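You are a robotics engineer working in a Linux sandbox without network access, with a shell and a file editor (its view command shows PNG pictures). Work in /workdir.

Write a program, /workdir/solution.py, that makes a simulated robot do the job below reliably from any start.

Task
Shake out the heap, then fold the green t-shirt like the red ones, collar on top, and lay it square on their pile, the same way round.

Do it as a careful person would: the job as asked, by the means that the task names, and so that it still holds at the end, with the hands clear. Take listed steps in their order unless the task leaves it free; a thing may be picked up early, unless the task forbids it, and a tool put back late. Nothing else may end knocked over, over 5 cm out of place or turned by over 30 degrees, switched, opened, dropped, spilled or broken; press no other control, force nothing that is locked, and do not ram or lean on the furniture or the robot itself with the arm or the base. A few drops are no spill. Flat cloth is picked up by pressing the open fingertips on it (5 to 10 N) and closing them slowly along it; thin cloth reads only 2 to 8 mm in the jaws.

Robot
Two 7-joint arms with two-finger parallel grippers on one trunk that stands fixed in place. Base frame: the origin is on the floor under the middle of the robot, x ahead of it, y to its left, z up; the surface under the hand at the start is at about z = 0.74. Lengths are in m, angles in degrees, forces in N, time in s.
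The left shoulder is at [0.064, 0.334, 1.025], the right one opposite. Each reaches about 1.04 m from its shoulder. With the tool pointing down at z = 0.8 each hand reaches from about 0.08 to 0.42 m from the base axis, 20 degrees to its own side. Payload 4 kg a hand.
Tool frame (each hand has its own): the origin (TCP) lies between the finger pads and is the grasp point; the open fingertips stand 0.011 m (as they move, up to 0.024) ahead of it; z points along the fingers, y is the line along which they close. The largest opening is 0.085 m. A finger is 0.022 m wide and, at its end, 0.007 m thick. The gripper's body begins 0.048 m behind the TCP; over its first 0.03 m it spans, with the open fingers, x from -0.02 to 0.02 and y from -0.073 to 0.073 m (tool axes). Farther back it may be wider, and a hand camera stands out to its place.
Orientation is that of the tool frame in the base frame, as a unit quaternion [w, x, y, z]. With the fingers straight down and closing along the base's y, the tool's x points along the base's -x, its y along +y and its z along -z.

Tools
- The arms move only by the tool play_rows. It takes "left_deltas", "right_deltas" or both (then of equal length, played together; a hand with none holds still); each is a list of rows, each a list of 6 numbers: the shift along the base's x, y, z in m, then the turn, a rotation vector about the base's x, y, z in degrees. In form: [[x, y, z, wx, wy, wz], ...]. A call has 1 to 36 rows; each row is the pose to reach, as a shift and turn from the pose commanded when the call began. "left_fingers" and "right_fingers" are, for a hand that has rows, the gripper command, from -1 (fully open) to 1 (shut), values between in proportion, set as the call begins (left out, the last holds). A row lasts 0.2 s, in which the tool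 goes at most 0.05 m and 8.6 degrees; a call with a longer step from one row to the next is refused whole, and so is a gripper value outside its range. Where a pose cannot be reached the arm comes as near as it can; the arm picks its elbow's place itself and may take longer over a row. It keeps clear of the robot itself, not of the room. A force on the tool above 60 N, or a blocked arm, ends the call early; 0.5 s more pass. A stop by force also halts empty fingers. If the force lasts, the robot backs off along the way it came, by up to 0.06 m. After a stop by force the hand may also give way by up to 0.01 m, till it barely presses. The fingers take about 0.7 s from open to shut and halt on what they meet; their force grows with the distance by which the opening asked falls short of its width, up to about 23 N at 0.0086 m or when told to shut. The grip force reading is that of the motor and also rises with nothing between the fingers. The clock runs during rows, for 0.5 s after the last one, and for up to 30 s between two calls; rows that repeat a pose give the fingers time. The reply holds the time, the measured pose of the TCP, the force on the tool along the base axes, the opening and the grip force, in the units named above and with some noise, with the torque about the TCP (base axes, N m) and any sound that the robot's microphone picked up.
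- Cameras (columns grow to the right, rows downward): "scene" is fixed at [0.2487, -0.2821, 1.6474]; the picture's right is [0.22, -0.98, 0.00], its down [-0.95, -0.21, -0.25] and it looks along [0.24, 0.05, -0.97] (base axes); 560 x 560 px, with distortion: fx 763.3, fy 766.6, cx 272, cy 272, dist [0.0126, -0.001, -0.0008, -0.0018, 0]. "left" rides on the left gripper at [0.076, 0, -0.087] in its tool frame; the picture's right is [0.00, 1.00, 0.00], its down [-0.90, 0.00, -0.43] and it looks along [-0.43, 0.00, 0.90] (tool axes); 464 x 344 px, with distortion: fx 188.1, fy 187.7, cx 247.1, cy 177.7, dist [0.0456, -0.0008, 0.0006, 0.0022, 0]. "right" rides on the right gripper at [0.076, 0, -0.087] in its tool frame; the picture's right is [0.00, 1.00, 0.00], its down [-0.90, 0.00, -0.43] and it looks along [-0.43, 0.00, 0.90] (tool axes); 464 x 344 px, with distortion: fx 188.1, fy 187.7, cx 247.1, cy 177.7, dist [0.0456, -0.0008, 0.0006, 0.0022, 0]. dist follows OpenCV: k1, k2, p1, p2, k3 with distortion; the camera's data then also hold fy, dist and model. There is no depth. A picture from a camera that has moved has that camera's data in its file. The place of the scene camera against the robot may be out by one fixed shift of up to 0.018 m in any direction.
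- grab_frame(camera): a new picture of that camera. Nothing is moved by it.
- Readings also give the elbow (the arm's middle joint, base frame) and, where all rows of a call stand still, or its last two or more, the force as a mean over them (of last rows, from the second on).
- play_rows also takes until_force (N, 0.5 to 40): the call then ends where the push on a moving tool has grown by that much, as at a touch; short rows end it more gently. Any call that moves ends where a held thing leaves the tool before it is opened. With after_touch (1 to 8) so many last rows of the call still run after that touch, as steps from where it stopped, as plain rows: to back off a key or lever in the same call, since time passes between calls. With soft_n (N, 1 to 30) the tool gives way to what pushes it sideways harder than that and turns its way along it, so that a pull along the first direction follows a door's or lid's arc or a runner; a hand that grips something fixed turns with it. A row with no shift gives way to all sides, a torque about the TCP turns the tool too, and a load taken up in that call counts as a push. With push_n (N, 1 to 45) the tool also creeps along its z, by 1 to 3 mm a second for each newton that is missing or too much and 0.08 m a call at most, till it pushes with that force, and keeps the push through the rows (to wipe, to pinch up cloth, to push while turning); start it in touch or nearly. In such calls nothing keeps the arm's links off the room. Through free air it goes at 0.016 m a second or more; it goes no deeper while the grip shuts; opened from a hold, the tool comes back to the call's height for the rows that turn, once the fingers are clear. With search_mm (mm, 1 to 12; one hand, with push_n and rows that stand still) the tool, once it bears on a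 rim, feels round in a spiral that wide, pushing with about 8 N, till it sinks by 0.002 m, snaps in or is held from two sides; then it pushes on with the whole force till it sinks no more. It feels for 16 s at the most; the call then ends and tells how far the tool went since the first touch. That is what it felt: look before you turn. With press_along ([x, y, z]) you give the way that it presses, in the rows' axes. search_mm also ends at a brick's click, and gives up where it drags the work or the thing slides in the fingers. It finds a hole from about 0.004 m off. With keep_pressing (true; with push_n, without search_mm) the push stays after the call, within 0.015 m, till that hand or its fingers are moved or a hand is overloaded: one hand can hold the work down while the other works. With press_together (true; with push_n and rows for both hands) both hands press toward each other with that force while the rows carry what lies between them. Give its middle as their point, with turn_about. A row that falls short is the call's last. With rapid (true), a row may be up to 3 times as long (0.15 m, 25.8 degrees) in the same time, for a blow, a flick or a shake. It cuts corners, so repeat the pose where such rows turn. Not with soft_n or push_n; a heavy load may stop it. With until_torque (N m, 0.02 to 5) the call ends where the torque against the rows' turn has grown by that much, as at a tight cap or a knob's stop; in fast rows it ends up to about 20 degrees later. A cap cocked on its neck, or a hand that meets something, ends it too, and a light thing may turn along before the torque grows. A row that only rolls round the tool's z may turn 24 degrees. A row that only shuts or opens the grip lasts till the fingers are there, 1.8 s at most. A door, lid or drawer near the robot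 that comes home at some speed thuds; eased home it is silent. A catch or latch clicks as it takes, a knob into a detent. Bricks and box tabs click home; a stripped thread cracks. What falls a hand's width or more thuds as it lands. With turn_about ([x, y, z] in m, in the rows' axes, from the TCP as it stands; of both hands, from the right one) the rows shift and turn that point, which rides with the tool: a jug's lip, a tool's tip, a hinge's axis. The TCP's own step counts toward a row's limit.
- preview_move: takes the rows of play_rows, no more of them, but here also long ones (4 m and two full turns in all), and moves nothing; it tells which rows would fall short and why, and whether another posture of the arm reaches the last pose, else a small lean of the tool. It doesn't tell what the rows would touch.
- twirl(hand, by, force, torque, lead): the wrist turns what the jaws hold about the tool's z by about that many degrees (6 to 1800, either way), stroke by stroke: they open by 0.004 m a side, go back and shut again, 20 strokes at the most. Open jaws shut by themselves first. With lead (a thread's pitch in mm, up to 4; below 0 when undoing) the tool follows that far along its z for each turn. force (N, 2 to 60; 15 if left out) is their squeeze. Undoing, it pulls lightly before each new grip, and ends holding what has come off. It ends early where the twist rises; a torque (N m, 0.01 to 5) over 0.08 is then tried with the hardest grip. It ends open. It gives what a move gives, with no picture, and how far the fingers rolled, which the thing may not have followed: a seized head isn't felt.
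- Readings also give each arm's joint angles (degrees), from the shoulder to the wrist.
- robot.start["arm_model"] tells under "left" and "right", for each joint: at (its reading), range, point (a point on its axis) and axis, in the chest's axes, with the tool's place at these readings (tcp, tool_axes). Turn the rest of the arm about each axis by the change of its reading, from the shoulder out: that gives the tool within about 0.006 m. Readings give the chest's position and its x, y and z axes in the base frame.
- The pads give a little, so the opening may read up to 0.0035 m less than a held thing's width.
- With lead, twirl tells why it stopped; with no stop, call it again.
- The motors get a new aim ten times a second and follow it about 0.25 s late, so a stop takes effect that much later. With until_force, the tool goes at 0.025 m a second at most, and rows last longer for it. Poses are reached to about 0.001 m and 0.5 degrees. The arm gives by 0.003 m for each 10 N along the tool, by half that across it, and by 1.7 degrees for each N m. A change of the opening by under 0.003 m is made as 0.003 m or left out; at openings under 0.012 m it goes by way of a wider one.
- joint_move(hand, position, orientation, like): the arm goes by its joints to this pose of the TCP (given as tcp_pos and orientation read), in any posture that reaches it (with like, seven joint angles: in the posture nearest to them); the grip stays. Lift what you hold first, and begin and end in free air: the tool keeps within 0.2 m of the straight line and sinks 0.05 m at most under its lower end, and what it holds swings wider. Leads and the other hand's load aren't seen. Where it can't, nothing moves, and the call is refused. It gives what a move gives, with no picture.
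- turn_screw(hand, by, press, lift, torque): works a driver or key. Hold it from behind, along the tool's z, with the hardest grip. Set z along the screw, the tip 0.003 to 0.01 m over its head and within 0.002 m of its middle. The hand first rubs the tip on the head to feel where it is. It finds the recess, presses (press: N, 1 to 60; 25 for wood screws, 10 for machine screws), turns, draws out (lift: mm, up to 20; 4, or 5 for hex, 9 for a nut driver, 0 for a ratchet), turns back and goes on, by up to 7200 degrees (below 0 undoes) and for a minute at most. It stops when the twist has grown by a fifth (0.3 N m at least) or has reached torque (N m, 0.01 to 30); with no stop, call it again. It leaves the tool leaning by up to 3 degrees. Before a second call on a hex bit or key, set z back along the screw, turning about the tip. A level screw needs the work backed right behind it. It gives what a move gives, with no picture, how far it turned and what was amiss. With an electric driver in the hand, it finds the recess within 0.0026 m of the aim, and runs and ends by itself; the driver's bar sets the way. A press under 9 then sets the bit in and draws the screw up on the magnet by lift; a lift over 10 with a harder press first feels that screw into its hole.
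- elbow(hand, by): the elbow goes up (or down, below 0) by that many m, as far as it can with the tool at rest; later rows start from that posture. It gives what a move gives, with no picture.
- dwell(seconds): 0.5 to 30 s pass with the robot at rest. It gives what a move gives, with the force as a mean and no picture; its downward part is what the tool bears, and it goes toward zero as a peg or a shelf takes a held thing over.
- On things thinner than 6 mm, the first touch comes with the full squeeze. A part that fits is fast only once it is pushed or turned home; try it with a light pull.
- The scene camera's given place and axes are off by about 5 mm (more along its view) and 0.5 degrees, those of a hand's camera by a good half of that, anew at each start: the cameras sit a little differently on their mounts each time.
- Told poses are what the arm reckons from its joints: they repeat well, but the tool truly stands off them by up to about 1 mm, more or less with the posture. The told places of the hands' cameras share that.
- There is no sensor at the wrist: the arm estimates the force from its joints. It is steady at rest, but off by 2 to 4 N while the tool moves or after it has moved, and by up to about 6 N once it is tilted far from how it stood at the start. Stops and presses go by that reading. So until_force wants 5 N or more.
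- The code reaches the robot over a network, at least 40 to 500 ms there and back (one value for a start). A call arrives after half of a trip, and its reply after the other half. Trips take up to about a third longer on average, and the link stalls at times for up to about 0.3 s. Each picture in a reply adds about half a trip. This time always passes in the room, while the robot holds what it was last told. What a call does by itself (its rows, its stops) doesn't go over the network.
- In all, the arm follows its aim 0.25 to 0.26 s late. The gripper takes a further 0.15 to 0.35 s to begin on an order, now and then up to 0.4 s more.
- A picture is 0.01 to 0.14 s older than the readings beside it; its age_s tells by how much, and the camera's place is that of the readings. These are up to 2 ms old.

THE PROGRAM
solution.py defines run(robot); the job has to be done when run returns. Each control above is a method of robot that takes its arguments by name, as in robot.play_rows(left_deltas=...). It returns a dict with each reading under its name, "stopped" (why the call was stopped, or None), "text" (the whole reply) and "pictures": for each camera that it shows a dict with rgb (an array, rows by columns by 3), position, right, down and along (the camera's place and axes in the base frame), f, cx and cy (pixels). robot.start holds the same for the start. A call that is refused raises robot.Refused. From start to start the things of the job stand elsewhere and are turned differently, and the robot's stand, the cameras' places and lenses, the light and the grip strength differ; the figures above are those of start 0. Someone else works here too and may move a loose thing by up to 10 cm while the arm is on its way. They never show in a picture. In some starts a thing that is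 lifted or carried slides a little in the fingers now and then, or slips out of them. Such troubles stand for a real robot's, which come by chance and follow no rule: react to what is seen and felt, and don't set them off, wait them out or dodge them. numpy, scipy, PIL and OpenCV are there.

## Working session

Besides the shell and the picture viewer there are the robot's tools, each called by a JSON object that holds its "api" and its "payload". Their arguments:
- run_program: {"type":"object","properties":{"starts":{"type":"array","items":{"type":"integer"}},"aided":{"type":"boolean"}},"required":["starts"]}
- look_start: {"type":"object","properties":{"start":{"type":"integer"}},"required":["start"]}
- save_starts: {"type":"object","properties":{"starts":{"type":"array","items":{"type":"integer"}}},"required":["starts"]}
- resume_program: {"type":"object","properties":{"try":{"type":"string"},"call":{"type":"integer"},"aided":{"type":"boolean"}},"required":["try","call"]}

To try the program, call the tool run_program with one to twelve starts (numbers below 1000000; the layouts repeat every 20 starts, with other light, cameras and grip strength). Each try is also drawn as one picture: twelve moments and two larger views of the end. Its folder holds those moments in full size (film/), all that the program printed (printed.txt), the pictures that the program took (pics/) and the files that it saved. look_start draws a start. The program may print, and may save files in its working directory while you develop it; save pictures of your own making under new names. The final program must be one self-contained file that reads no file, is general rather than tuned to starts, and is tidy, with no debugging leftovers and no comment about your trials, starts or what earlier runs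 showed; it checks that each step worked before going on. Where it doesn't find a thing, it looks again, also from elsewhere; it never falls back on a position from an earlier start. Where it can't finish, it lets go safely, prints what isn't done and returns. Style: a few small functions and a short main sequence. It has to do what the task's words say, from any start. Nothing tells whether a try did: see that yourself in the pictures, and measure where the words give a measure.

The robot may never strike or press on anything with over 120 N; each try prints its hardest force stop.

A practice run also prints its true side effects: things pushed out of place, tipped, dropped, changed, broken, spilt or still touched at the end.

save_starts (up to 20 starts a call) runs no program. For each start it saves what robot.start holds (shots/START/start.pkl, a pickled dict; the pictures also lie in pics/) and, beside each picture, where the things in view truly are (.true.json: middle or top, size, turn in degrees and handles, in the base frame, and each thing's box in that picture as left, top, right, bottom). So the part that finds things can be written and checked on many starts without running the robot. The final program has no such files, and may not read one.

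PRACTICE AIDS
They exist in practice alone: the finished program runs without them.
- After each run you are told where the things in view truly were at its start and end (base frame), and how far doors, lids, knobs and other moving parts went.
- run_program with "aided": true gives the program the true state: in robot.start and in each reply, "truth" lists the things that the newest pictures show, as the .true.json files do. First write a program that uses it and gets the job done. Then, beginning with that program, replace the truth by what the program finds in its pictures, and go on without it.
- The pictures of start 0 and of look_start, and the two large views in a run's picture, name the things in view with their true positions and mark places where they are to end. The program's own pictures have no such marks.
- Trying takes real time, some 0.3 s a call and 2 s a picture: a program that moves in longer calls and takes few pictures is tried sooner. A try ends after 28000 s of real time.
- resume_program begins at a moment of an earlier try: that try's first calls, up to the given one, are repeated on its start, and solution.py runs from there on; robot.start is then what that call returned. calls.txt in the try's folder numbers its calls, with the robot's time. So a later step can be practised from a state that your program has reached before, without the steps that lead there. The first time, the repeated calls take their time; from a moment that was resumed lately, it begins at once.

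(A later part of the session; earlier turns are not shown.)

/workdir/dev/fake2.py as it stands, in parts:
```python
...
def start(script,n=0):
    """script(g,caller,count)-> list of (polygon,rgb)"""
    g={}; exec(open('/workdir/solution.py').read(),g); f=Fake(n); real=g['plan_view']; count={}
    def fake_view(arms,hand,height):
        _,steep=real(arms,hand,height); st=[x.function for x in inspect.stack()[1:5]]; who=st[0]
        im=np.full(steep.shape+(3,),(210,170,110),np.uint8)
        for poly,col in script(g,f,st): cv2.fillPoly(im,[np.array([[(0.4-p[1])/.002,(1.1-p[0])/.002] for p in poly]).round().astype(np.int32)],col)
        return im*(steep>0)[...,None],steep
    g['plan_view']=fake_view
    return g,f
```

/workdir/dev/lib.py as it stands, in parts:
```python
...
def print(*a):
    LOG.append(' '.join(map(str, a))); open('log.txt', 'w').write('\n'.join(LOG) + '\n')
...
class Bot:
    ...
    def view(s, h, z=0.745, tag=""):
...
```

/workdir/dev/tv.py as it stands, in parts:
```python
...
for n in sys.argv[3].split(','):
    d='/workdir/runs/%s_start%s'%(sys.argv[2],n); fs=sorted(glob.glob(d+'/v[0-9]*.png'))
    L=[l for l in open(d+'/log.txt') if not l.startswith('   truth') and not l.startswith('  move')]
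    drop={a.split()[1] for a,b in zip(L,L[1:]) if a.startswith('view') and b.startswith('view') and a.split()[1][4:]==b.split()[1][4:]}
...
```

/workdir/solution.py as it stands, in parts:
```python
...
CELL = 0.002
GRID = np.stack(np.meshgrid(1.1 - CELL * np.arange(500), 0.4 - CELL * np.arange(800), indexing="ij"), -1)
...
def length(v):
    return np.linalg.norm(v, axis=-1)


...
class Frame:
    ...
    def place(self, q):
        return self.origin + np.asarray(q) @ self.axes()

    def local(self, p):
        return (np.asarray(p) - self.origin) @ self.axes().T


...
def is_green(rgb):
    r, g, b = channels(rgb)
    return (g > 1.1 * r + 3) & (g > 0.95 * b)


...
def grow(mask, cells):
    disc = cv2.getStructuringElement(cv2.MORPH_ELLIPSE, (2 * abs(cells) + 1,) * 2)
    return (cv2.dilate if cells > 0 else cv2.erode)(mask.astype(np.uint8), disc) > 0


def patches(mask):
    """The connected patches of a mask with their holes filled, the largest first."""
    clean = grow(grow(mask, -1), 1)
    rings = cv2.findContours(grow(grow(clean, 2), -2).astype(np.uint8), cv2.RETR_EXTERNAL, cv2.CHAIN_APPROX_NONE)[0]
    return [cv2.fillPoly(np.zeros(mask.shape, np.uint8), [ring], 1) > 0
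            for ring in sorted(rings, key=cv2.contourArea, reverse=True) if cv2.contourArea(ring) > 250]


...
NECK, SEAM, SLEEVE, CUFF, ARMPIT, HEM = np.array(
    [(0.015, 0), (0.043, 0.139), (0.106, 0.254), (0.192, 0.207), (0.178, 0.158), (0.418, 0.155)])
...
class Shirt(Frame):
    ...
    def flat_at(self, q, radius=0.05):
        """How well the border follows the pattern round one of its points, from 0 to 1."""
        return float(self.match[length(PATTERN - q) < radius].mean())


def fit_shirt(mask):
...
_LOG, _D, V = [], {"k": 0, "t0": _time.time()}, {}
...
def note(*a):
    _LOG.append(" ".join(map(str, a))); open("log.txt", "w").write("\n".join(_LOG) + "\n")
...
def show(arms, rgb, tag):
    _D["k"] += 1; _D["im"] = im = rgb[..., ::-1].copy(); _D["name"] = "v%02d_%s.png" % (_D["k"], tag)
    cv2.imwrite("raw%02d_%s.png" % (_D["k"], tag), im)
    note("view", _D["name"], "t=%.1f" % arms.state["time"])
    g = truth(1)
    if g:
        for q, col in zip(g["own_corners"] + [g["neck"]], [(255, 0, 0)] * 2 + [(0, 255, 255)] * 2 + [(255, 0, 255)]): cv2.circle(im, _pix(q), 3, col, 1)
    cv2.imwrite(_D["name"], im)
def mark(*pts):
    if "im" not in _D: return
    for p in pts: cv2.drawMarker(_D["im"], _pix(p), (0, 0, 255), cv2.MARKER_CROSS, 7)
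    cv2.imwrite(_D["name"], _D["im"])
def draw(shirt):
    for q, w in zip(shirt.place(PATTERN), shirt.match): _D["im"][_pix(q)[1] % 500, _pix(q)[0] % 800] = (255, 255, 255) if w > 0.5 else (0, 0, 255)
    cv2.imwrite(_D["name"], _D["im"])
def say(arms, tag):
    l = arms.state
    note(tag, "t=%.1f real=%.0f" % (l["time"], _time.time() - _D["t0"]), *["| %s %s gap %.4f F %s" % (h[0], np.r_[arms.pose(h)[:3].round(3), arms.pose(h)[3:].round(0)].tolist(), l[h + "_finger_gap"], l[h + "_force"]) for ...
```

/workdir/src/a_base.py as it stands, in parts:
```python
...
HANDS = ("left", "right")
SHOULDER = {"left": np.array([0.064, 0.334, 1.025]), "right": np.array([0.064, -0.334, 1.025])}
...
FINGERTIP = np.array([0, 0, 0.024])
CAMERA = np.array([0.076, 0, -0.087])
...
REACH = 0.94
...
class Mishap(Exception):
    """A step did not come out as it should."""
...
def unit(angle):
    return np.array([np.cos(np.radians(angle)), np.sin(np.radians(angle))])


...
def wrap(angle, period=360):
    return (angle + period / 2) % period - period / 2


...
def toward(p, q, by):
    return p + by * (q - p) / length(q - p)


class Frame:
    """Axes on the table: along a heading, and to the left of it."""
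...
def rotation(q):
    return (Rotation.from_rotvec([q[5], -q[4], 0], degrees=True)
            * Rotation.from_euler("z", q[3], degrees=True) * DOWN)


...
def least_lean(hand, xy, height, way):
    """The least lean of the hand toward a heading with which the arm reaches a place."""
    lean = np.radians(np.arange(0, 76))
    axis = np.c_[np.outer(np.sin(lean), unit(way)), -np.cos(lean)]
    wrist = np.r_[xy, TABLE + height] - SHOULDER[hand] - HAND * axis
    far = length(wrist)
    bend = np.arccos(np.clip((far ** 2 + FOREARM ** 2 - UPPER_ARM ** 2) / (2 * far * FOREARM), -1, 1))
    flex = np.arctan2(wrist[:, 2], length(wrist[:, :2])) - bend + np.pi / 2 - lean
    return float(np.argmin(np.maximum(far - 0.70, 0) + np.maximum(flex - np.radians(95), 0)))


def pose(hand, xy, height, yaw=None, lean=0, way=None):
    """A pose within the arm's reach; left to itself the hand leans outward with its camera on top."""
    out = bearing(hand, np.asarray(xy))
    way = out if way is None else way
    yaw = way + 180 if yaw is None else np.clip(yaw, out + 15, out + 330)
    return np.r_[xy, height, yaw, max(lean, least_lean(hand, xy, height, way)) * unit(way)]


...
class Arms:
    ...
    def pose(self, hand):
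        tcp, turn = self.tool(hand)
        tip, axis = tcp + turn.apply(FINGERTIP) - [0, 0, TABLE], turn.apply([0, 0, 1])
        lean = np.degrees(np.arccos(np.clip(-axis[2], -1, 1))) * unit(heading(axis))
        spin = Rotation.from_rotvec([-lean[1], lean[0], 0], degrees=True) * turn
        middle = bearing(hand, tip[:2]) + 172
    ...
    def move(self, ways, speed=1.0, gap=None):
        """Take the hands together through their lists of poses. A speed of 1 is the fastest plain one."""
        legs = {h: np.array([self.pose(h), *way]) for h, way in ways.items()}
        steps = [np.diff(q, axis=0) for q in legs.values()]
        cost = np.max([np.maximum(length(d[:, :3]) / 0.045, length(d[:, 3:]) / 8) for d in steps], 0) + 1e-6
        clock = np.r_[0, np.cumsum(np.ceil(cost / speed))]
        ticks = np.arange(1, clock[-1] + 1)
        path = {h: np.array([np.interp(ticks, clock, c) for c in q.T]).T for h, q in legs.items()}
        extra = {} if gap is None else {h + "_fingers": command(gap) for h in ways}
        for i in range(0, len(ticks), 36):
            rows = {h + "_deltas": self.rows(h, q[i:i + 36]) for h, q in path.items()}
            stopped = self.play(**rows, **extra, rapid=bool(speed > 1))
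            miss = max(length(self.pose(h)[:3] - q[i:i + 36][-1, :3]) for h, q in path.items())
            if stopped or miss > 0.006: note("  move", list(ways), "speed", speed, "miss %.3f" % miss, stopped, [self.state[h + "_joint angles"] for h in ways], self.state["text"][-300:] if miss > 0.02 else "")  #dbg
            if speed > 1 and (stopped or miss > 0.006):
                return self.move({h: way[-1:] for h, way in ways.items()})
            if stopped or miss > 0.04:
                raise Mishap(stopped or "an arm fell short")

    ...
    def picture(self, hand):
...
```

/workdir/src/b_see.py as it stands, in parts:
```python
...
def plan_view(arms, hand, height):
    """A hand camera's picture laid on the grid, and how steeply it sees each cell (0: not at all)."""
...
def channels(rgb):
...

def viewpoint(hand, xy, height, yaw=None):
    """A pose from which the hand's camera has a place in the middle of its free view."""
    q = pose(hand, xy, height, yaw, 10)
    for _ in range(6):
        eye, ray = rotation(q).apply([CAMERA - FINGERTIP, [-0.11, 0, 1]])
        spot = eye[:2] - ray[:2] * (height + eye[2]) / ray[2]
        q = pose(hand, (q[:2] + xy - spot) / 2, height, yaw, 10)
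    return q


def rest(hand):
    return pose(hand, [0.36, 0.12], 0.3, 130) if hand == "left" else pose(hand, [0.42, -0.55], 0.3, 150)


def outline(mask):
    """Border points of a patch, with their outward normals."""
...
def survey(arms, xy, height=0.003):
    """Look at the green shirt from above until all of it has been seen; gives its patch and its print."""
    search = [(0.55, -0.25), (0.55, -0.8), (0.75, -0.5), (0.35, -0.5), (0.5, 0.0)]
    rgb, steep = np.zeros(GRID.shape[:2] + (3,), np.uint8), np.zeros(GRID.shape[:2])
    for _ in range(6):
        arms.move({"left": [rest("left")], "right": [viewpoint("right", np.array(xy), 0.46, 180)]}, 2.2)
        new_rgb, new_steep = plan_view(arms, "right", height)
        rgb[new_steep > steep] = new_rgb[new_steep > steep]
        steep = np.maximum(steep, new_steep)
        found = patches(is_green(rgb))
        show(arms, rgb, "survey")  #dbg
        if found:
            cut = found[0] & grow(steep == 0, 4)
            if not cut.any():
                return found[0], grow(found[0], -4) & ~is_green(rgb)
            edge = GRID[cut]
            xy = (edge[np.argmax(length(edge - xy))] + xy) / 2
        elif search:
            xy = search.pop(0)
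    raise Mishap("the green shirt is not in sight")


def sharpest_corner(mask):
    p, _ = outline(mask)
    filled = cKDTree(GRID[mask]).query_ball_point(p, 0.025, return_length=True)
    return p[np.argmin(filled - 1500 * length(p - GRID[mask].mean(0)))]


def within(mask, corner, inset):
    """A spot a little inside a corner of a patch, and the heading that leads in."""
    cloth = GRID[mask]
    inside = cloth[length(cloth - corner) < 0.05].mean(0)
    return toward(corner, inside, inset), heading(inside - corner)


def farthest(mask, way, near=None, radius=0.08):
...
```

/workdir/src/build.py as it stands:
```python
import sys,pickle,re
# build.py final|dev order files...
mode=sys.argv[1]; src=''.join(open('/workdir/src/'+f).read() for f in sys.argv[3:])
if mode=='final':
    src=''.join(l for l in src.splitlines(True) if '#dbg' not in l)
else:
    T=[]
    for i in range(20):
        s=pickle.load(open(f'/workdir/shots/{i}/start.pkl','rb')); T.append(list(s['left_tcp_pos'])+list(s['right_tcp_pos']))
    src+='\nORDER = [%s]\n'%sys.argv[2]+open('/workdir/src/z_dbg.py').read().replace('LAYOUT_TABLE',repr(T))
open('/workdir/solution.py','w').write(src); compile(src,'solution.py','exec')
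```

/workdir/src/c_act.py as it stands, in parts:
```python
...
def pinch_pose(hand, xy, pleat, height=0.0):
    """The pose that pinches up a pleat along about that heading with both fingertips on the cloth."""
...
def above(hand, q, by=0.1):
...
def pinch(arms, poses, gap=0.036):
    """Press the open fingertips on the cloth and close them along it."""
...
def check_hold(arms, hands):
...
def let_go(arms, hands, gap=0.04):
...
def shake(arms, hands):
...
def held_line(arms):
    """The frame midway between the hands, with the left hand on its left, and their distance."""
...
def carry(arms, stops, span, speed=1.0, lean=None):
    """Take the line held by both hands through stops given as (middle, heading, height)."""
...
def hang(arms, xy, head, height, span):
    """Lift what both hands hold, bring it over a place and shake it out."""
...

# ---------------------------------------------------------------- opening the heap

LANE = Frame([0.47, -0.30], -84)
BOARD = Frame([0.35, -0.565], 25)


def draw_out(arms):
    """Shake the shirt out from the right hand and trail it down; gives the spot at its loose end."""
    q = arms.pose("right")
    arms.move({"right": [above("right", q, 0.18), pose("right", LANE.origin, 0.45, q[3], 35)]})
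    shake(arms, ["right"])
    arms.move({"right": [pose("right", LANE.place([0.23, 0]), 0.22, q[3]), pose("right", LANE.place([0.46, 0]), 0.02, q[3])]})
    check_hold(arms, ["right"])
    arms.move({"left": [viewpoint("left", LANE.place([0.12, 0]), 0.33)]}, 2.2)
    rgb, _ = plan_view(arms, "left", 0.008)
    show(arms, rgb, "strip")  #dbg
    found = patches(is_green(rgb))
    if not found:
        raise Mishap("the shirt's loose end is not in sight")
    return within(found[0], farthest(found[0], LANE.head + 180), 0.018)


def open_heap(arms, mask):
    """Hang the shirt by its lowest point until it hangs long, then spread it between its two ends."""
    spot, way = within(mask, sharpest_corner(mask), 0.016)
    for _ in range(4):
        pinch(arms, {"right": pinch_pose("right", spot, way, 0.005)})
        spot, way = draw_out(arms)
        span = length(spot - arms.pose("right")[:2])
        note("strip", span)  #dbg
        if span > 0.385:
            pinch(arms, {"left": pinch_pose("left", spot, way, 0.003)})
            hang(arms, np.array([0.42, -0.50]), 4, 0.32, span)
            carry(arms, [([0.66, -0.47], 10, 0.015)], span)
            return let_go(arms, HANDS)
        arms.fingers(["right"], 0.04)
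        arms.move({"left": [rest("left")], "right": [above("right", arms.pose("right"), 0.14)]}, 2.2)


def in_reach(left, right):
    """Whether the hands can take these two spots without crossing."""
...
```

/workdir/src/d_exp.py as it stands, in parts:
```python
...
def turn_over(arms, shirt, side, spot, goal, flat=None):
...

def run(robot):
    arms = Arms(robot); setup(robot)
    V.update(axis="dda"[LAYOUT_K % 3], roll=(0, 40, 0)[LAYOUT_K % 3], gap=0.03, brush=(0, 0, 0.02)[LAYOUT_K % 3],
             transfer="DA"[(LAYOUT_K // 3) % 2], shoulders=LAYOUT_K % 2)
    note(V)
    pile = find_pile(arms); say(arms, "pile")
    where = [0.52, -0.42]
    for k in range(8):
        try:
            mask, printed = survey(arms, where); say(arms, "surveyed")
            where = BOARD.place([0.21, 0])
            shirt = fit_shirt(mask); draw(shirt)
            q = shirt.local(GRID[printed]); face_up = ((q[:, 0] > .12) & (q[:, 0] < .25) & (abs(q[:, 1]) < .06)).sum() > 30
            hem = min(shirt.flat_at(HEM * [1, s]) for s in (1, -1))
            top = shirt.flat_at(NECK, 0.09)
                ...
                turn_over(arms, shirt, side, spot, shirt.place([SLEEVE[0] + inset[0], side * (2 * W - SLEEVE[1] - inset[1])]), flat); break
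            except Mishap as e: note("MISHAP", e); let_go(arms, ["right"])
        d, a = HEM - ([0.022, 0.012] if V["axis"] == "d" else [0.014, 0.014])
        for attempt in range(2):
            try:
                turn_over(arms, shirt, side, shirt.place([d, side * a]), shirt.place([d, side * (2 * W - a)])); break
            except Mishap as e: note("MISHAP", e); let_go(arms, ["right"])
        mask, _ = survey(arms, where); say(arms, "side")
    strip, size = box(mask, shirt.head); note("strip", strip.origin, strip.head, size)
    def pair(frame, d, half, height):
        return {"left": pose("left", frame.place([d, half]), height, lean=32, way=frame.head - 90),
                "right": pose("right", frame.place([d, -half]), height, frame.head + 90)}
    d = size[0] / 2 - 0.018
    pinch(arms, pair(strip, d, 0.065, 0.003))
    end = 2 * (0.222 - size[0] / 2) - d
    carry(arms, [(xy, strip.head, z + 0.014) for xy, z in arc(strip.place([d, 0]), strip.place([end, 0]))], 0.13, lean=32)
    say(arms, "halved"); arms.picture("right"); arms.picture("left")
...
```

View /tmp/a.png

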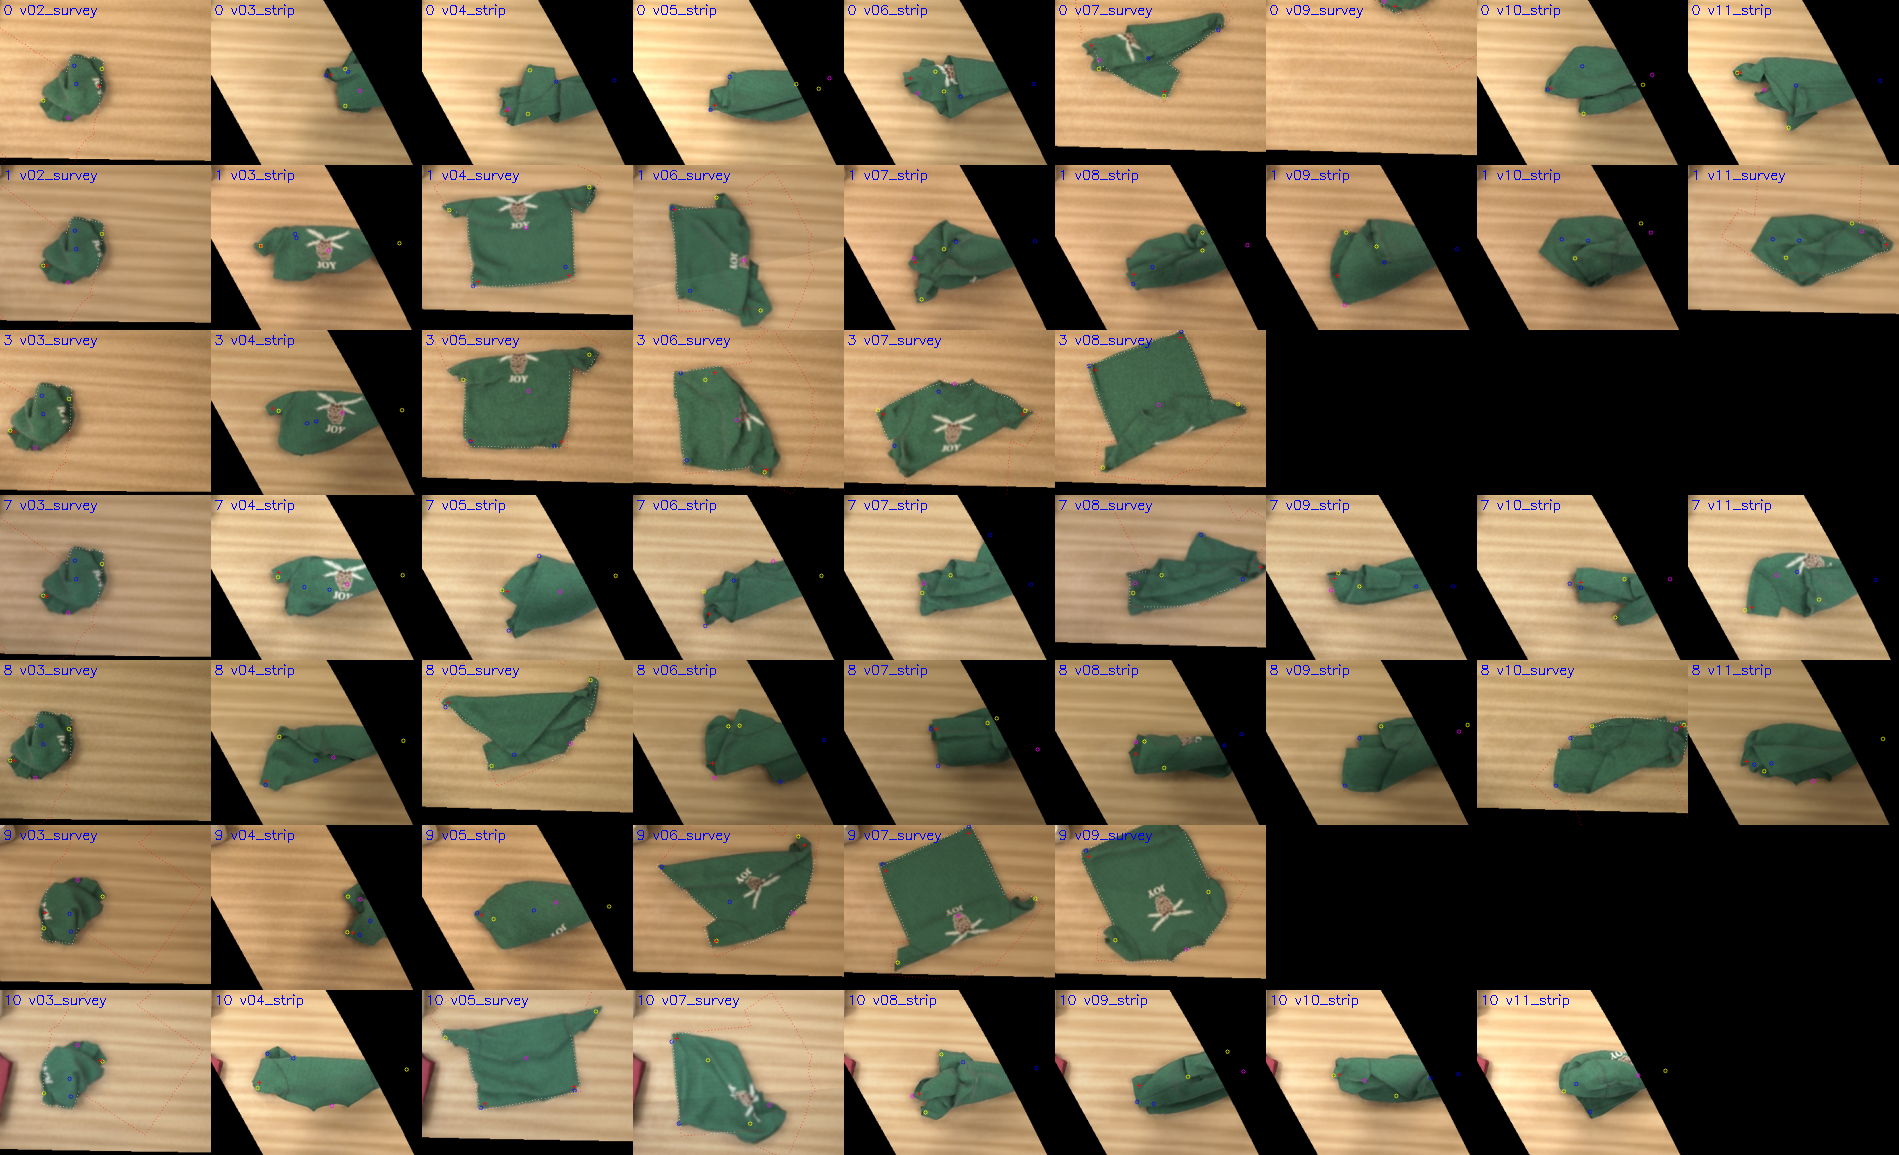

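```bash
cd /tmp; cat > /workdir/dev/feat.py <<'E'
import sys,glob,re,os,ast
os.chdir('/tmp'); exec(open('/workdir/solution.py').read())
for d in sorted(glob.glob('/workdir/runs/'+sys.argv[1]+'_*'),key=lambda d:int(d.split('start')[-1])):
    L=open(d+'/log.txt').read().split('\n')
    for i,l in enumerate(L):
        if l.startswith('view') and 'survey' in l and any(x.startswith('fit') for x in L[i+1:i+4]) and not L[i+2].startswith('view'):
            f=l.split()[1]; rgb=cv2.imread(d+'/raw'+f[1:])[...,::-1]
            m=patches(is_green(rgb))[0]; a=m.sum()*CELL**2
            if a<0.035: continue
            s=fit_shirt(m); t=re.match(r'   truth (\[\[.*?\]\]) (\[.*?\])',L[i+1]); C=np.array(ast.literal_eval(t[1]))[:,:2]; N=np.array(ast.literal_eval(t[2]))[:2]
            en=length(s.place(NECK)-N); eh=max(length(C[:2]-s.place(HEM*[1,k])).min() for k in (1,-1))
            lum=rgb.astype(float).sum(-1); med=np.median(lum[m]); q=s.local(GRID); reg=(abs(q[...,0]-.17)<.08)&(abs(q[...,1])<.07)&grow(m,-4)
            print(d.split('start')[-1],f[:3],'a%.3f m%.2f o%.2f'%(a,s.match.mean(),s.outside),'top %.2f %.2f'%(s.flat_at(NECK,.09),s.flat_at(NECK,.15)),'hem %.2f %.2f'%tuple(min(s.flat_at(HEM*[1,k],r) for k in (1,-1)) for r in (.05,.14)),'| neck err %.3f hem err %.3f'%(en,eh),'| bright',(reg&(lum>1.6*med)).sum(),(reg&~is_green(rgb)).sum())
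E
python /workdir/dev/feat.py 010; grep -v "truth\|  move" /workdir/runs/010_start2/log.txt | cut -c1-32 | tr '\n' ';' | cut -c1-1500
```

```text
0 v07 a0.049 m0.34 o0.05 top 0.38 0.42 hem 0.00 0.00 | neck err 0.039 hem err 0.319 | bright 0 0
1 v04 a0.084 m0.49 o0.02 top 0.00 0.00 hem 0.67 0.86 | neck err 0.233 hem err 0.052 | bright 0 0
1 v06 a0.074 m0.27 o0.07 top 0.00 0.00 hem 0.15 0.48 | neck err 0.199 hem err 0.073 | bright 0 0
1 v11 a0.057 m0.25 o0.05 top 0.50 0.64 hem 0.00 0.00 | neck err 0.220 hem err 0.351 | bright 0 0
2 v04 a0.095 m0.45 o0.01 top 0.92 0.90 hem 0.00 0.00 | neck err 0.007 hem err 0.313 | bright 0 0
2 v05 a0.106 m0.51 o0.01 top 0.00 0.00 hem 0.62 0.85 | neck err 0.101 hem err 0.033 | bright 0 0
2 v07 a0.125 m0.64 o0.00 top 0.93 0.92 hem 0.50 0.66 | neck err 0.003 hem err 0.021 | bright 0 0
3 v05 a0.088 m0.47 o0.02 top 0.00 0.00 hem 0.49 0.75 | neck err 0.234 hem err 0.040 | bright 0 0
3 v06 a0.070 m0.34 o0.01 top 0.00 0.00 hem 0.34 0.67 | neck err 0.230 hem err 0.042 | bright 0 0
3 v07 a0.068 m0.35 o0.06 top 0.79 0.86 hem 0.00 0.00 | neck err 0.018 hem err 0.406 | bright 0 0
3 v08 a0.099 m0.51 o0.01 top 0.00 0.00 hem 0.82 0.93 | neck err 0.217 hem err 0.009 | bright 0 0
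4 v05 a0.087 m0.45 o0.01 top 0.94 0.93 hem 0.00 0.00 | neck err 0.007 hem err 0.316 | bright 0 0
4 v06 a0.103 m0.50 o0.01 top 0.00 0.00 hem 0.72 0.89 | neck err 0.092 hem err 0.020 | bright 0 0
4 v08 a0.124 m0.62 o0.00 top 0.94 0.93 hem 0.31 0.53 | neck err 0.004 hem err 0.025 | bright 0 0
5 v06 a0.085 m0.42 o0.01 top 0.93 0.89 hem 0.00 0.00 | neck err 0.010 hem err 0.220 | bright 0 0
5 v07 a0.105 m0.50 o0.01 top 0.00 0.00 hem 0.96 0.96 | neck err 0.154 hem err 0.005 | bright 0 0
5 v09 a0.122 m0.60 o0.00 top 0.91 0.88 hem 0.37 0.55 | neck err 0.009 hem err 0.021 | bright 0 0
5 v10 a0.091 m0.44 o0.01 top 0.00 0.00 hem 0.92 0.95 | neck err 0.212 hem err 0.004 | bright 0 0
6 v04 a0.096 m0.51 o0.01 top 0.93 0.91 hem 0.00 0.00 | neck err 0.010 hem err 0.309 | bright 0 0
6 v05 a0.096 m0.50 o0.01 top 0.00 0.00 hem 0.95 0.97 | neck err 0.144 hem err 0.012 | bright 0 0
6 v07 a0.124 m0.63 o0.00 top 0.92 0.90 hem 0.56 0.72 | neck err 0.013 hem err 0.014 | bright 0 0
7 v08 a0.054 m0.25 o0.07 top 0.62 0.58 hem 0.00 0.00 | neck err 0.251 hem err 0.296 | bright 0 0
8 v05 a0.070 m0.31 o0.03 top 0.76 0.67 hem 0.00 0.00 | neck err 0.016 hem err 0.321 | bright 0 0
8 v10 a0.062 m0.26 o0.03 top 0.59 0.65 hem 0.00 0.00 | neck err 0.231 hem err 0.441 | bright 0 0
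9 v06 a0.085 m0.41 o0.01 top 0.89 0.89 hem 0.00 0.00 | neck err 0.008 hem err 0.299 | bright 697 1229
9 v07 a0.096 m0.50 o0.01 top 0.00 0.00 hem 0.86 0.93 | neck err 0.171 hem err 0.018 | bright 0 0
9 v09 a0.127 m0.64 o0.01 top 0.90 0.88 hem 0.74 0.76 | neck err 0.005 hem err 0.021 | bright 1293 1631
10 v05 a0.082 m0.40 o0.08 top 0.00 0.00 hem 0.70 0.87 | neck err 0.274 hem err 0.018 | bright 0 0
10 v07 a0.069 m0.27 o0.03 top 0.00 0.00 hem 0.28 0.62 | neck err 0.155 hem err 0.039 | bright 28 12
11 v05 a0.085 m0.48 o0.02 top 0.00 0.00 hem 0.37 0.73 | neck err 0.224 hem err 0.045 | bright 0 0
11 v06 a0.099 m0.52 o0.01 top 0.00 0.00 hem 0.94 0.96 | neck err 0.219 hem err 0.008 | bright 0 0
11 v08 a0.129 m0.67 o0.01 top 0.91 0.93 hem 0.67 0.82 | neck err 0.011 hem err 0.021 | bright 0 0
11 v09 a0.133 m0.63 o0.03 top 0.78 0.73 hem 0.84 0.87 | neck err 0.014 hem err 0.010 | bright 0 0
layout 2 2;{'axis': 'a', 'roll': 0, 'gap': ;view v01_pile.png t=3.5;pile [0.486 0.052] 0.0 [0.207 0.;pile t=3.5 real=4 | l [0.398, 0.;view v02_survey.png t=7.3;surveyed t=7.3 real=9 | l [0.36,;fit 0.16 out 0.01 hem 0.00 top 0;pressed t=12.3 real=28 | l [0.36;shut t=14.7 real=60 | l [0.36, 0;view v03_strip.png t=25.8;strip 0.43663296141643654;pressed t=30.5 real=255 | l [0.5;shut t=32.9 real=286 | l [0.535,;view v04_survey.png t=49.2;surveyed t=49.2 real=431 | l [0.;fit 0.45 out 0.01 hem 0.00 top 0;pressed t=55.2 real=457 | l [0.3;shut t=57.9 real=484 | l [0.395,;view v05_survey.png t=77.2;surveyed t=77.2 real=674 | l [0.;fit 0.51 out 0.01 hem 0.62 top 0;pressed t=83.2 real=698 | l [0.6;shut t=88.9 real=757 | l [0.638,;view v06_survey.png t=105.9;view v07_survey.png t=108.0;surveyed t=108.0 real=874 | l [0;fit 0.64 out 0.00 hem 0.50 top 0;pressed t=112.6 real=896 | l [0.;shut t=114.0 real=914 | l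 [0.359;over t=117.7 real=962 | l [0.36,;pressed t=126.4 real=1013 | l [0;shut t=128.0 real=1015 | l [0.35;MISHAP the cloth is not in the f;pressed t=136.3 real=1024 | l [0;shut t=137.9 real=1026 | l [0.35;MISHAP the cloth is not in the f;view v08_survey.png t=145.0;side t=145.0 real=1035 | l [0.36;pressed t=150.3 real=1058 | l [0;shut t=156.1 real=1117 | l [0.36;over t=159.9 real=1159 | l [0.36;pressed t=168.8 real=1201 | l [0;shut t=170.4 real=1202 | l [0.36;MISHAP the cloth is not in the f;pressed t=177.2 real=1210 | l [0;shut t=182.9 real=1216 | l [0.36;over t=184.8 real=1219 | l [
```

```bash
cd /workdir/src; python - <<'E'
s=open('a_base.py').read()
s=s.replace("np.radians(95)","np.radians(100)")
s=s.replace('''if stopped or miss > 0.006: note(''','''if stopped or miss > 0.012: note(''').replace('''self.state["text"][-300:] if miss > 0.02 else "")''','''"")''')
s=s.replace("if speed > 1 and (stopped or miss > 0.006):","if speed > 1 and (stopped or miss > 0.012):")
open('a_base.py','w').write(s)
s=open('b_see.py').read()
a=s.index('def viewpoint'); b=s.index('def rest')
s=s[:a]+'''def viewpoint(hand, xy, height, yaw=None):
    """A pose from which the hand's camera has a place in the middle of its free view."""
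    q, shoulder = pose(hand, xy, height, yaw), SHOULDER[hand][:2]
    for _ in range(6):
        eye, ray = rotation(q).apply([CAMERA - FINGERTIP, [-0.11, 0, 1]])
        spot = q[:2] + (xy - q[:2] - eye[:2] + ray[:2] * (height + eye[2]) / ray[2]) / 2
        q = pose(hand, toward(shoulder, spot, max(length(spot - shoulder), 0.38)), height, yaw)
    return q


'''+s[b:]
s=s.replace('viewpoint("right", np.array(xy), 0.46, 180)','viewpoint("right", np.array(xy), 0.44, 180)')
s=s.replace('return found[0], grow(found[0], -4) & ~is_green(rgb)','return found[0], rgb')
s=s.replace("gives its patch and its print.","gives its patch and the picture.")
a=s.index('def sharpest_corner'); b=s.index('def within')
s=s[:a]+'''def sharpest_corner(mask, rgb, avoid=()):
    """The corner that stands out most. The pale print counts as cloth, lest it notch the border."""
    r, _, b = channels(rgb)
    mask = patches(mask | (grow(mask, 8) & (b > 0.8 * r) & (r > 0)))[0]
    p, _ = outline(mask)
    blunt = cKDTree(GRID[mask]).query_ball_point(p, 0.025, return_length=True) - 600 * length(p - GRID[mask].mean(0))
    for spot in avoid:
        blunt += 500 * (length(p - spot) < 0.09)
    return p[np.argmin(blunt)]


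def print_shows(shirt, mask, rgb):
    chest = (np.abs(shirt.local(GRID) - [0.17, 0]) < [0.07, 0.06]).all(-1)
    light = rgb.sum(-1, dtype=float)
    return (chest & mask & (light > 1.5 * np.median(light[mask]))).sum() > 100


'''+s[b:]
open('b_see.py','w').write(s)
s=open('c_act.py').read()
s=s[:s.index('# ---------------------------------------------------------------- opening')]+'''# ---------------------------------------------------------------- opening the heap

LANE = Frame([0.55, -0.26], -94)
BOARD = Frame([0.35, -0.57], 25)
SHOULDER_GRIP, HEM_GRIP = np.array([0.058, 0.125]), HEM - 0.022


def draw_out(arms, spot, way):
    """Shake the shirt out from one spot and trail it down; gives the spot at its loose end, if seen."""
    pinch(arms, {"right": pinch_pose("right", spot, way, 0.004)})
    q = arms.pose("right")
    arms.move({"right": [above("right", q, 0.18), pose("right", LANE.origin, 0.55, q[3], 32)]})
    shake(arms, ["right"])
    arms.move({"right": [pose("right", LANE.place([0.31, 0]), 0.26, q[3]),
                         pose("right", LANE.place([0.61, 0]), 0.02, q[3])]})
    check_hold(arms, ["right"])
    arms.move({"left": [viewpoint("left", LANE.place([0.17, 0]), 0.33)]}, 2.2)
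    rgb, _ = plan_view(arms, "left", 0.008)
    show(arms, rgb, "strip")  #dbg
    for mask in patches(is_green(rgb))[:1]:
        return within(mask, farthest(mask, LANE.head + 180), 0.018)


def shake_open(arms, mask, corner):
    """Hang the shirt from a corner, then between that and its lowest point; gives where they were put down."""
    for enough in (0.41, 0.33):
        end = draw_out(arms, *within(mask, corner, 0.016))
        span = length(end[0] - arms.pose("right")[:2]) if end else 0
        note("strip", span)  #dbg
        if span > enough and in_reach(end[0]):
            pinch(arms, {"left": pinch_pose("left", *end, 0.003)})
            hang(arms, np.array([0.35, -0.47]), -4, 0.37, span)
            carry(arms, [([0.62, -0.27 - span / 2], -8, 0.015)], span)
            ends = [arms.pose(h)[:2] for h in HANDS]
            let_go(arms, HANDS)
            return ends
        let_go(arms, ["right"])
        mask, _ = survey(arms, LANE.place([0.35, 0]))
        corner = farthest(mask, LANE.head + 180)
    return []


def in_reach(xy):
    return length(xy - SHOULDER["left"][:2]) < REACH


def holds(shirt, mask, grip):
    """The two mirrored spots of the shirt that lie on cloth, the left hand's first."""
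    cloth = GRID[grow(mask, -6)]
    spots = [cloth[np.argmin(length(cloth - shirt.place(grip * [1, side])))] for side in (1, -1)]
    return sorted(spots, key=lambda p: p @ unit(-80))


def spread(arms, shirt, spots, drop):
    """Hang the shirt from one of its ends and trail it down on the board, that end toward the robot."""
    pinch(arms, {h: pinch_pose(h, p, shirt.head + 90, 0.002) for h, p in zip(HANDS, spots)})
    span = held_line(arms)[1] - 0.004
    hang(arms, BOARD.place([0.43, 0]), BOARD.head, drop + 0.035, span)
    carry(arms, [(BOARD.place([HEM[0] - drop, 0]), BOARD.head, 0.01)], span)
    let_go(arms, HANDS)


def lay_flat(arms):
    """Work the shirt open until it lies flat and face down on the board; gives its frame."""
    ends = []
    for _ in range(14):
        mask, rgb = survey(arms, BOARD.place([0.2, 0]))
        shirt = fit_shirt(mask)
        collar = shirt.flat_at(NECK, 0.09) > 0.68 and shirt.match.mean() > 0.27
        hem = min(shirt.flat_at(HEM * [1, side], 0.14) for side in (1, -1))
        placed = length(shirt.place([0.2, 0]) - BOARD.place([0.2, 0])) < 0.035 and abs(wrap(shirt.head - BOARD.head)) < 9
        draw(shirt); note("fit m%.2f o%.2f a%.3f top %.2f hem %.2f up %d placed %d" % (shirt.match.mean(), shirt.outside, mask.sum() * CELL ** 2, shirt.flat_at(NECK, 0.09), hem, print_shows(shirt, mask, rgb), placed), shirt.origin, round(shirt.head))  #dbg
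        if arms.state["time"] > V["limit"]: raise SystemError("out of time")  #dbg
        try:
            if collar and hem > 0.6 and placed and print_shows(shirt, mask, rgb):
                ends = shake_open(arms, mask, farthest(mask, shirt.head + 45))
            elif collar and hem > 0.72 and placed:
                return shirt
            elif collar and in_reach(holds(shirt, mask, SHOULDER_GRIP)[0]):
                spread(arms, shirt, holds(shirt, mask, SHOULDER_GRIP), HEM[0] - SHOULDER_GRIP[0])
            elif hem > 0.6 and in_reach(holds(shirt, mask, HEM_GRIP)[0]):
                spread(arms, shirt, holds(shirt, mask, HEM_GRIP), HEM_GRIP[0])
            else:
                ends = shake_open(arms, mask, sharpest_corner(mask, rgb, ends))
        except Mishap as mishap:
            note("MISHAP", mishap); say(arms, "mishap")  #dbg
            let_go(arms, HANDS)
    raise Mishap("the shirt would not lie flat")

'''
open('c_act.py','w').write(s)
s=open('d_exp.py').read()
a=s.index('    where = [0.52'); b=s.index('    strip, size = box')
s=s[:a]+'''    try: shirt = lay_flat(arms)
    except SystemError: return
    where = BOARD.place([0.2, 0])
    W = 0.092
    mask, _ = survey(arms, where)
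    for side in (-1, 1):
        for k in range(4):
            q = shirt.local(GRID[mask]) * [1, side]
            note("beyond %.3f" % (q[:, 1].max() - W))
            if q[:, 1].max() < W + 0.012: break
            if k == 0: q = q[q[:, 0] < 0.22]
            if k > 0 and q[q[:, 0] > 0.36, 1].max() > W + 0.03:
                d, a = q[np.argmax(q.sum(1))] - ([0.02, 0.012] if V["axis"] == "d" else [0.014, 0.014])
            else:
                d, a = q[q[:, 1] > q[:, 1].max() - 0.012, 0].mean(), q[:, 1].max() - 0.014
                a = max(a, W + 0.008)
            try: turn_over(arms, shirt, side, shirt.place([d, side * a]), shirt.place([d, side * (2 * W - a)]))
            except Mishap as e: note("MISHAP", e); let_go(arms, ["right"])
            mask, _ = survey(arms, where); mark(*shirt.place([(0, W), (0.418, W), (0, -W), (0.418, -W)])); say(arms, "side")
'''+s[b:]
s=s.replace("shoulders=LAYOUT_K % 2","limit=170").replace('def run(robot):','''def run(robot):
    try: job(robot)
    except Mishap as e: note("MISHAP end", e)


def job(robot):''')
open('d_exp.py','w').write(s)
E
python build.py dev 0,1,2,3,4,5,6,7,8,9,10,11 a_base.py b_see.py c_act.py d_exp.py
cat > /tmp/t2.py <<'E'
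import sys; sys.path.insert(0,'/workdir/dev')
from fake2 import *
G=(50,110,70); n=int(sys.argv[1]); up=len(sys.argv)>2
S={'k':'heap','f':0}
def rect(F,a,b,w): return F.place([(a,w),(b,w),(b,-w),(a,-w)])
def script(g,f,st):
    F=g['Frame']; B=g['BOARD']; P=g['PATTERN']; out=[(rect(F([.46,-.0],10),-.11,.1,.09),(170,50,70))]; k=S['k']
    if st[0]=='draw_out': return out+[(g['LANE'].place([(.12,0),(.3,.06),(.61,0),(.3,-.06)]),G)]
    if k=='heap': out+=[(rect(F([.5,-.4],0),-.1,.1,.1),G)]
    if k=='T': T=F([.42,-.58],30); out+=[(T.place(P[(P[:,0]<.2)|((P[:,1]>0)&(P[:,0]<.3))]),G)]
    if k=='hem': T=F([.76,-.5],175); out+=[(T.place(P[P[:,0]>.1]),G)]
    if k=='far': T=F(B.place([.418,0]),205); out+=[(T.place(P),G)]
    if k=='flat':
        Q=P.copy(); n=S['f']
        for i,(side,top) in enumerate(((-1,1),(-1,0),(1,1),(1,0))):
            if n>i: w=(side*Q[:,1]>.093)&((Q[:,0]<.25) if top else True); Q[w,1]=side*.093
        out+=[(B.place(Q),G)]
    if k=='bundle': out+=[(rect(B,0,.222,.093),G)]
    return out
g,f=start(script,n)
def hook(name,new):
    o=g[name]
    def w(*a,**k):
        r=o(*a,**k); S['k']=new() if callable(new) else new; return r
    g[name]=w
def fold(): S['f']+=1; return 'flat'
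hook('shake_open','hem' if up else 'T'); hook('spread',lambda:'far' if S['k']=='hem' else 'flat'); hook('turn_over',fold); hook('carry',lambda:'bundle' if S['f']>=4 else S['k'])
om=f.play_rows
def pr(**k):
    r=om(**k)
    if f.q['right'][1]<3: print('j2',f.q['right'].round(0),np.round(r['right_tcp_pos'],2))
    return r
f.play_rows=pr
g['run'](f); print('dry ok',f.s['time'])
E
python /tmp/t2.py 0 | cut -c1-150; python /tmp/t2.py 4 up | grep -v "near arms 0.1[3-9]"| cut -c1-150;  grep "^fit\|^strip\|^beyo\|^bundle\|MISH" /tmp/dry/log.txt
cat > /tmp/t1.py <<'E'
import glob,os,re,ast
os.chdir('/tmp'); exec(open('/workdir/solution.py').read())
for n in range(12):
    d='/workdir/runs/010_start%d/'%n; L=open(d+'log.txt').read().split('\n'); i=[k for k,l in enumerate(L) if l.startswith('fit')][0]
    j=max(k for k in range(i) if L[k].startswith('view')); rgb=cv2.imread(d+'raw'+L[j].split()[1][1:])[...,::-1]; m=patches(is_green(rgb))[0]
    C=np.array(ast.literal_eval(re.match(r'   truth (\[\[.*?\]\])',L[j+1])[1]))[:,:2]
    print(n,length(sharpest_corner(m,rgb)-C[2]).round(3),end='; ')
E
python /tmp/t1.py
```

```text
IK left 0.003 end 0.000 [ 0.36 -0.23  1.13] [64. 38.  7. 38. -5. 90. 28.] ['play', 'shake', 'hang', 'shake_open']
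IK right 0.006 end 0.000 [ 0.78 -0.5   1.16] [ -9.  41.  13.  35. -11.  74. -48.] ['play', 'shake', 'hang', 'spread']
near arms 0.15 [ 0.34 -0.48  1.06] [ 0.41 -0.62  1.07] ['play', 'move', 'carry', 'w']
dry ok 129.05000000000007
IK left 0.003 end 0.000 [ 0.36 -0.23  1.13] [64. 38.  7. 38. -5. 90. 28.] ['play', 'shake', 'hang', 'shake_open']
IK right 0.008 end 0.000 [ 0.78 -0.5   1.19] [ -8.  39.  18.  35. -15.  72. -46.] ['play', 'shake', 'hang', 'spread']
IK right 0.006 end 0.000 [ 0.78 -0.5   1.16] [ -9.  41.  13.  35. -11.  74. -48.] ['play', 'shake', 'hang', 'spread']
dry ok 148.45000000000007
fit m0.25 o0.00 a0.041 top 0.00 hem 0.15 up 0 placed 0 [ 0.817 -0.343] 180
strip 0.4677457053583069
fit m0.68 o0.00 a0.112 top 0.00 hem 0.99 up 0 placed 0 [ 0.759 -0.5  ] 175
fit m0.98 o0.01 a0.142 top 0.97 hem 0.99 up 0 placed 0 [ 0.729 -0.393] 205
fit m0.98 o0.01 a0.142 top 0.98 hem 0.99 up 0 placed 1 [ 0.35 -0.57] 25
beyond 0.159
beyond 0.066
beyond 0.002
beyond 0.160
beyond 0.066
beyond 0.003
strip [ 0.543 -0.479] 24.86369514465332 [0.409 0.189]
bundle [ 0.45  -0.523] 25.159303665161133 [0.224 0.189]
0 0.011; 1 0.007; 2 0.007; 3 0.005; 4 0.012; 5 0.007; 6 0.006; 7 0.01; 8 0.006; 9 0.006; 10 0.014; 11 0.01; 
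```

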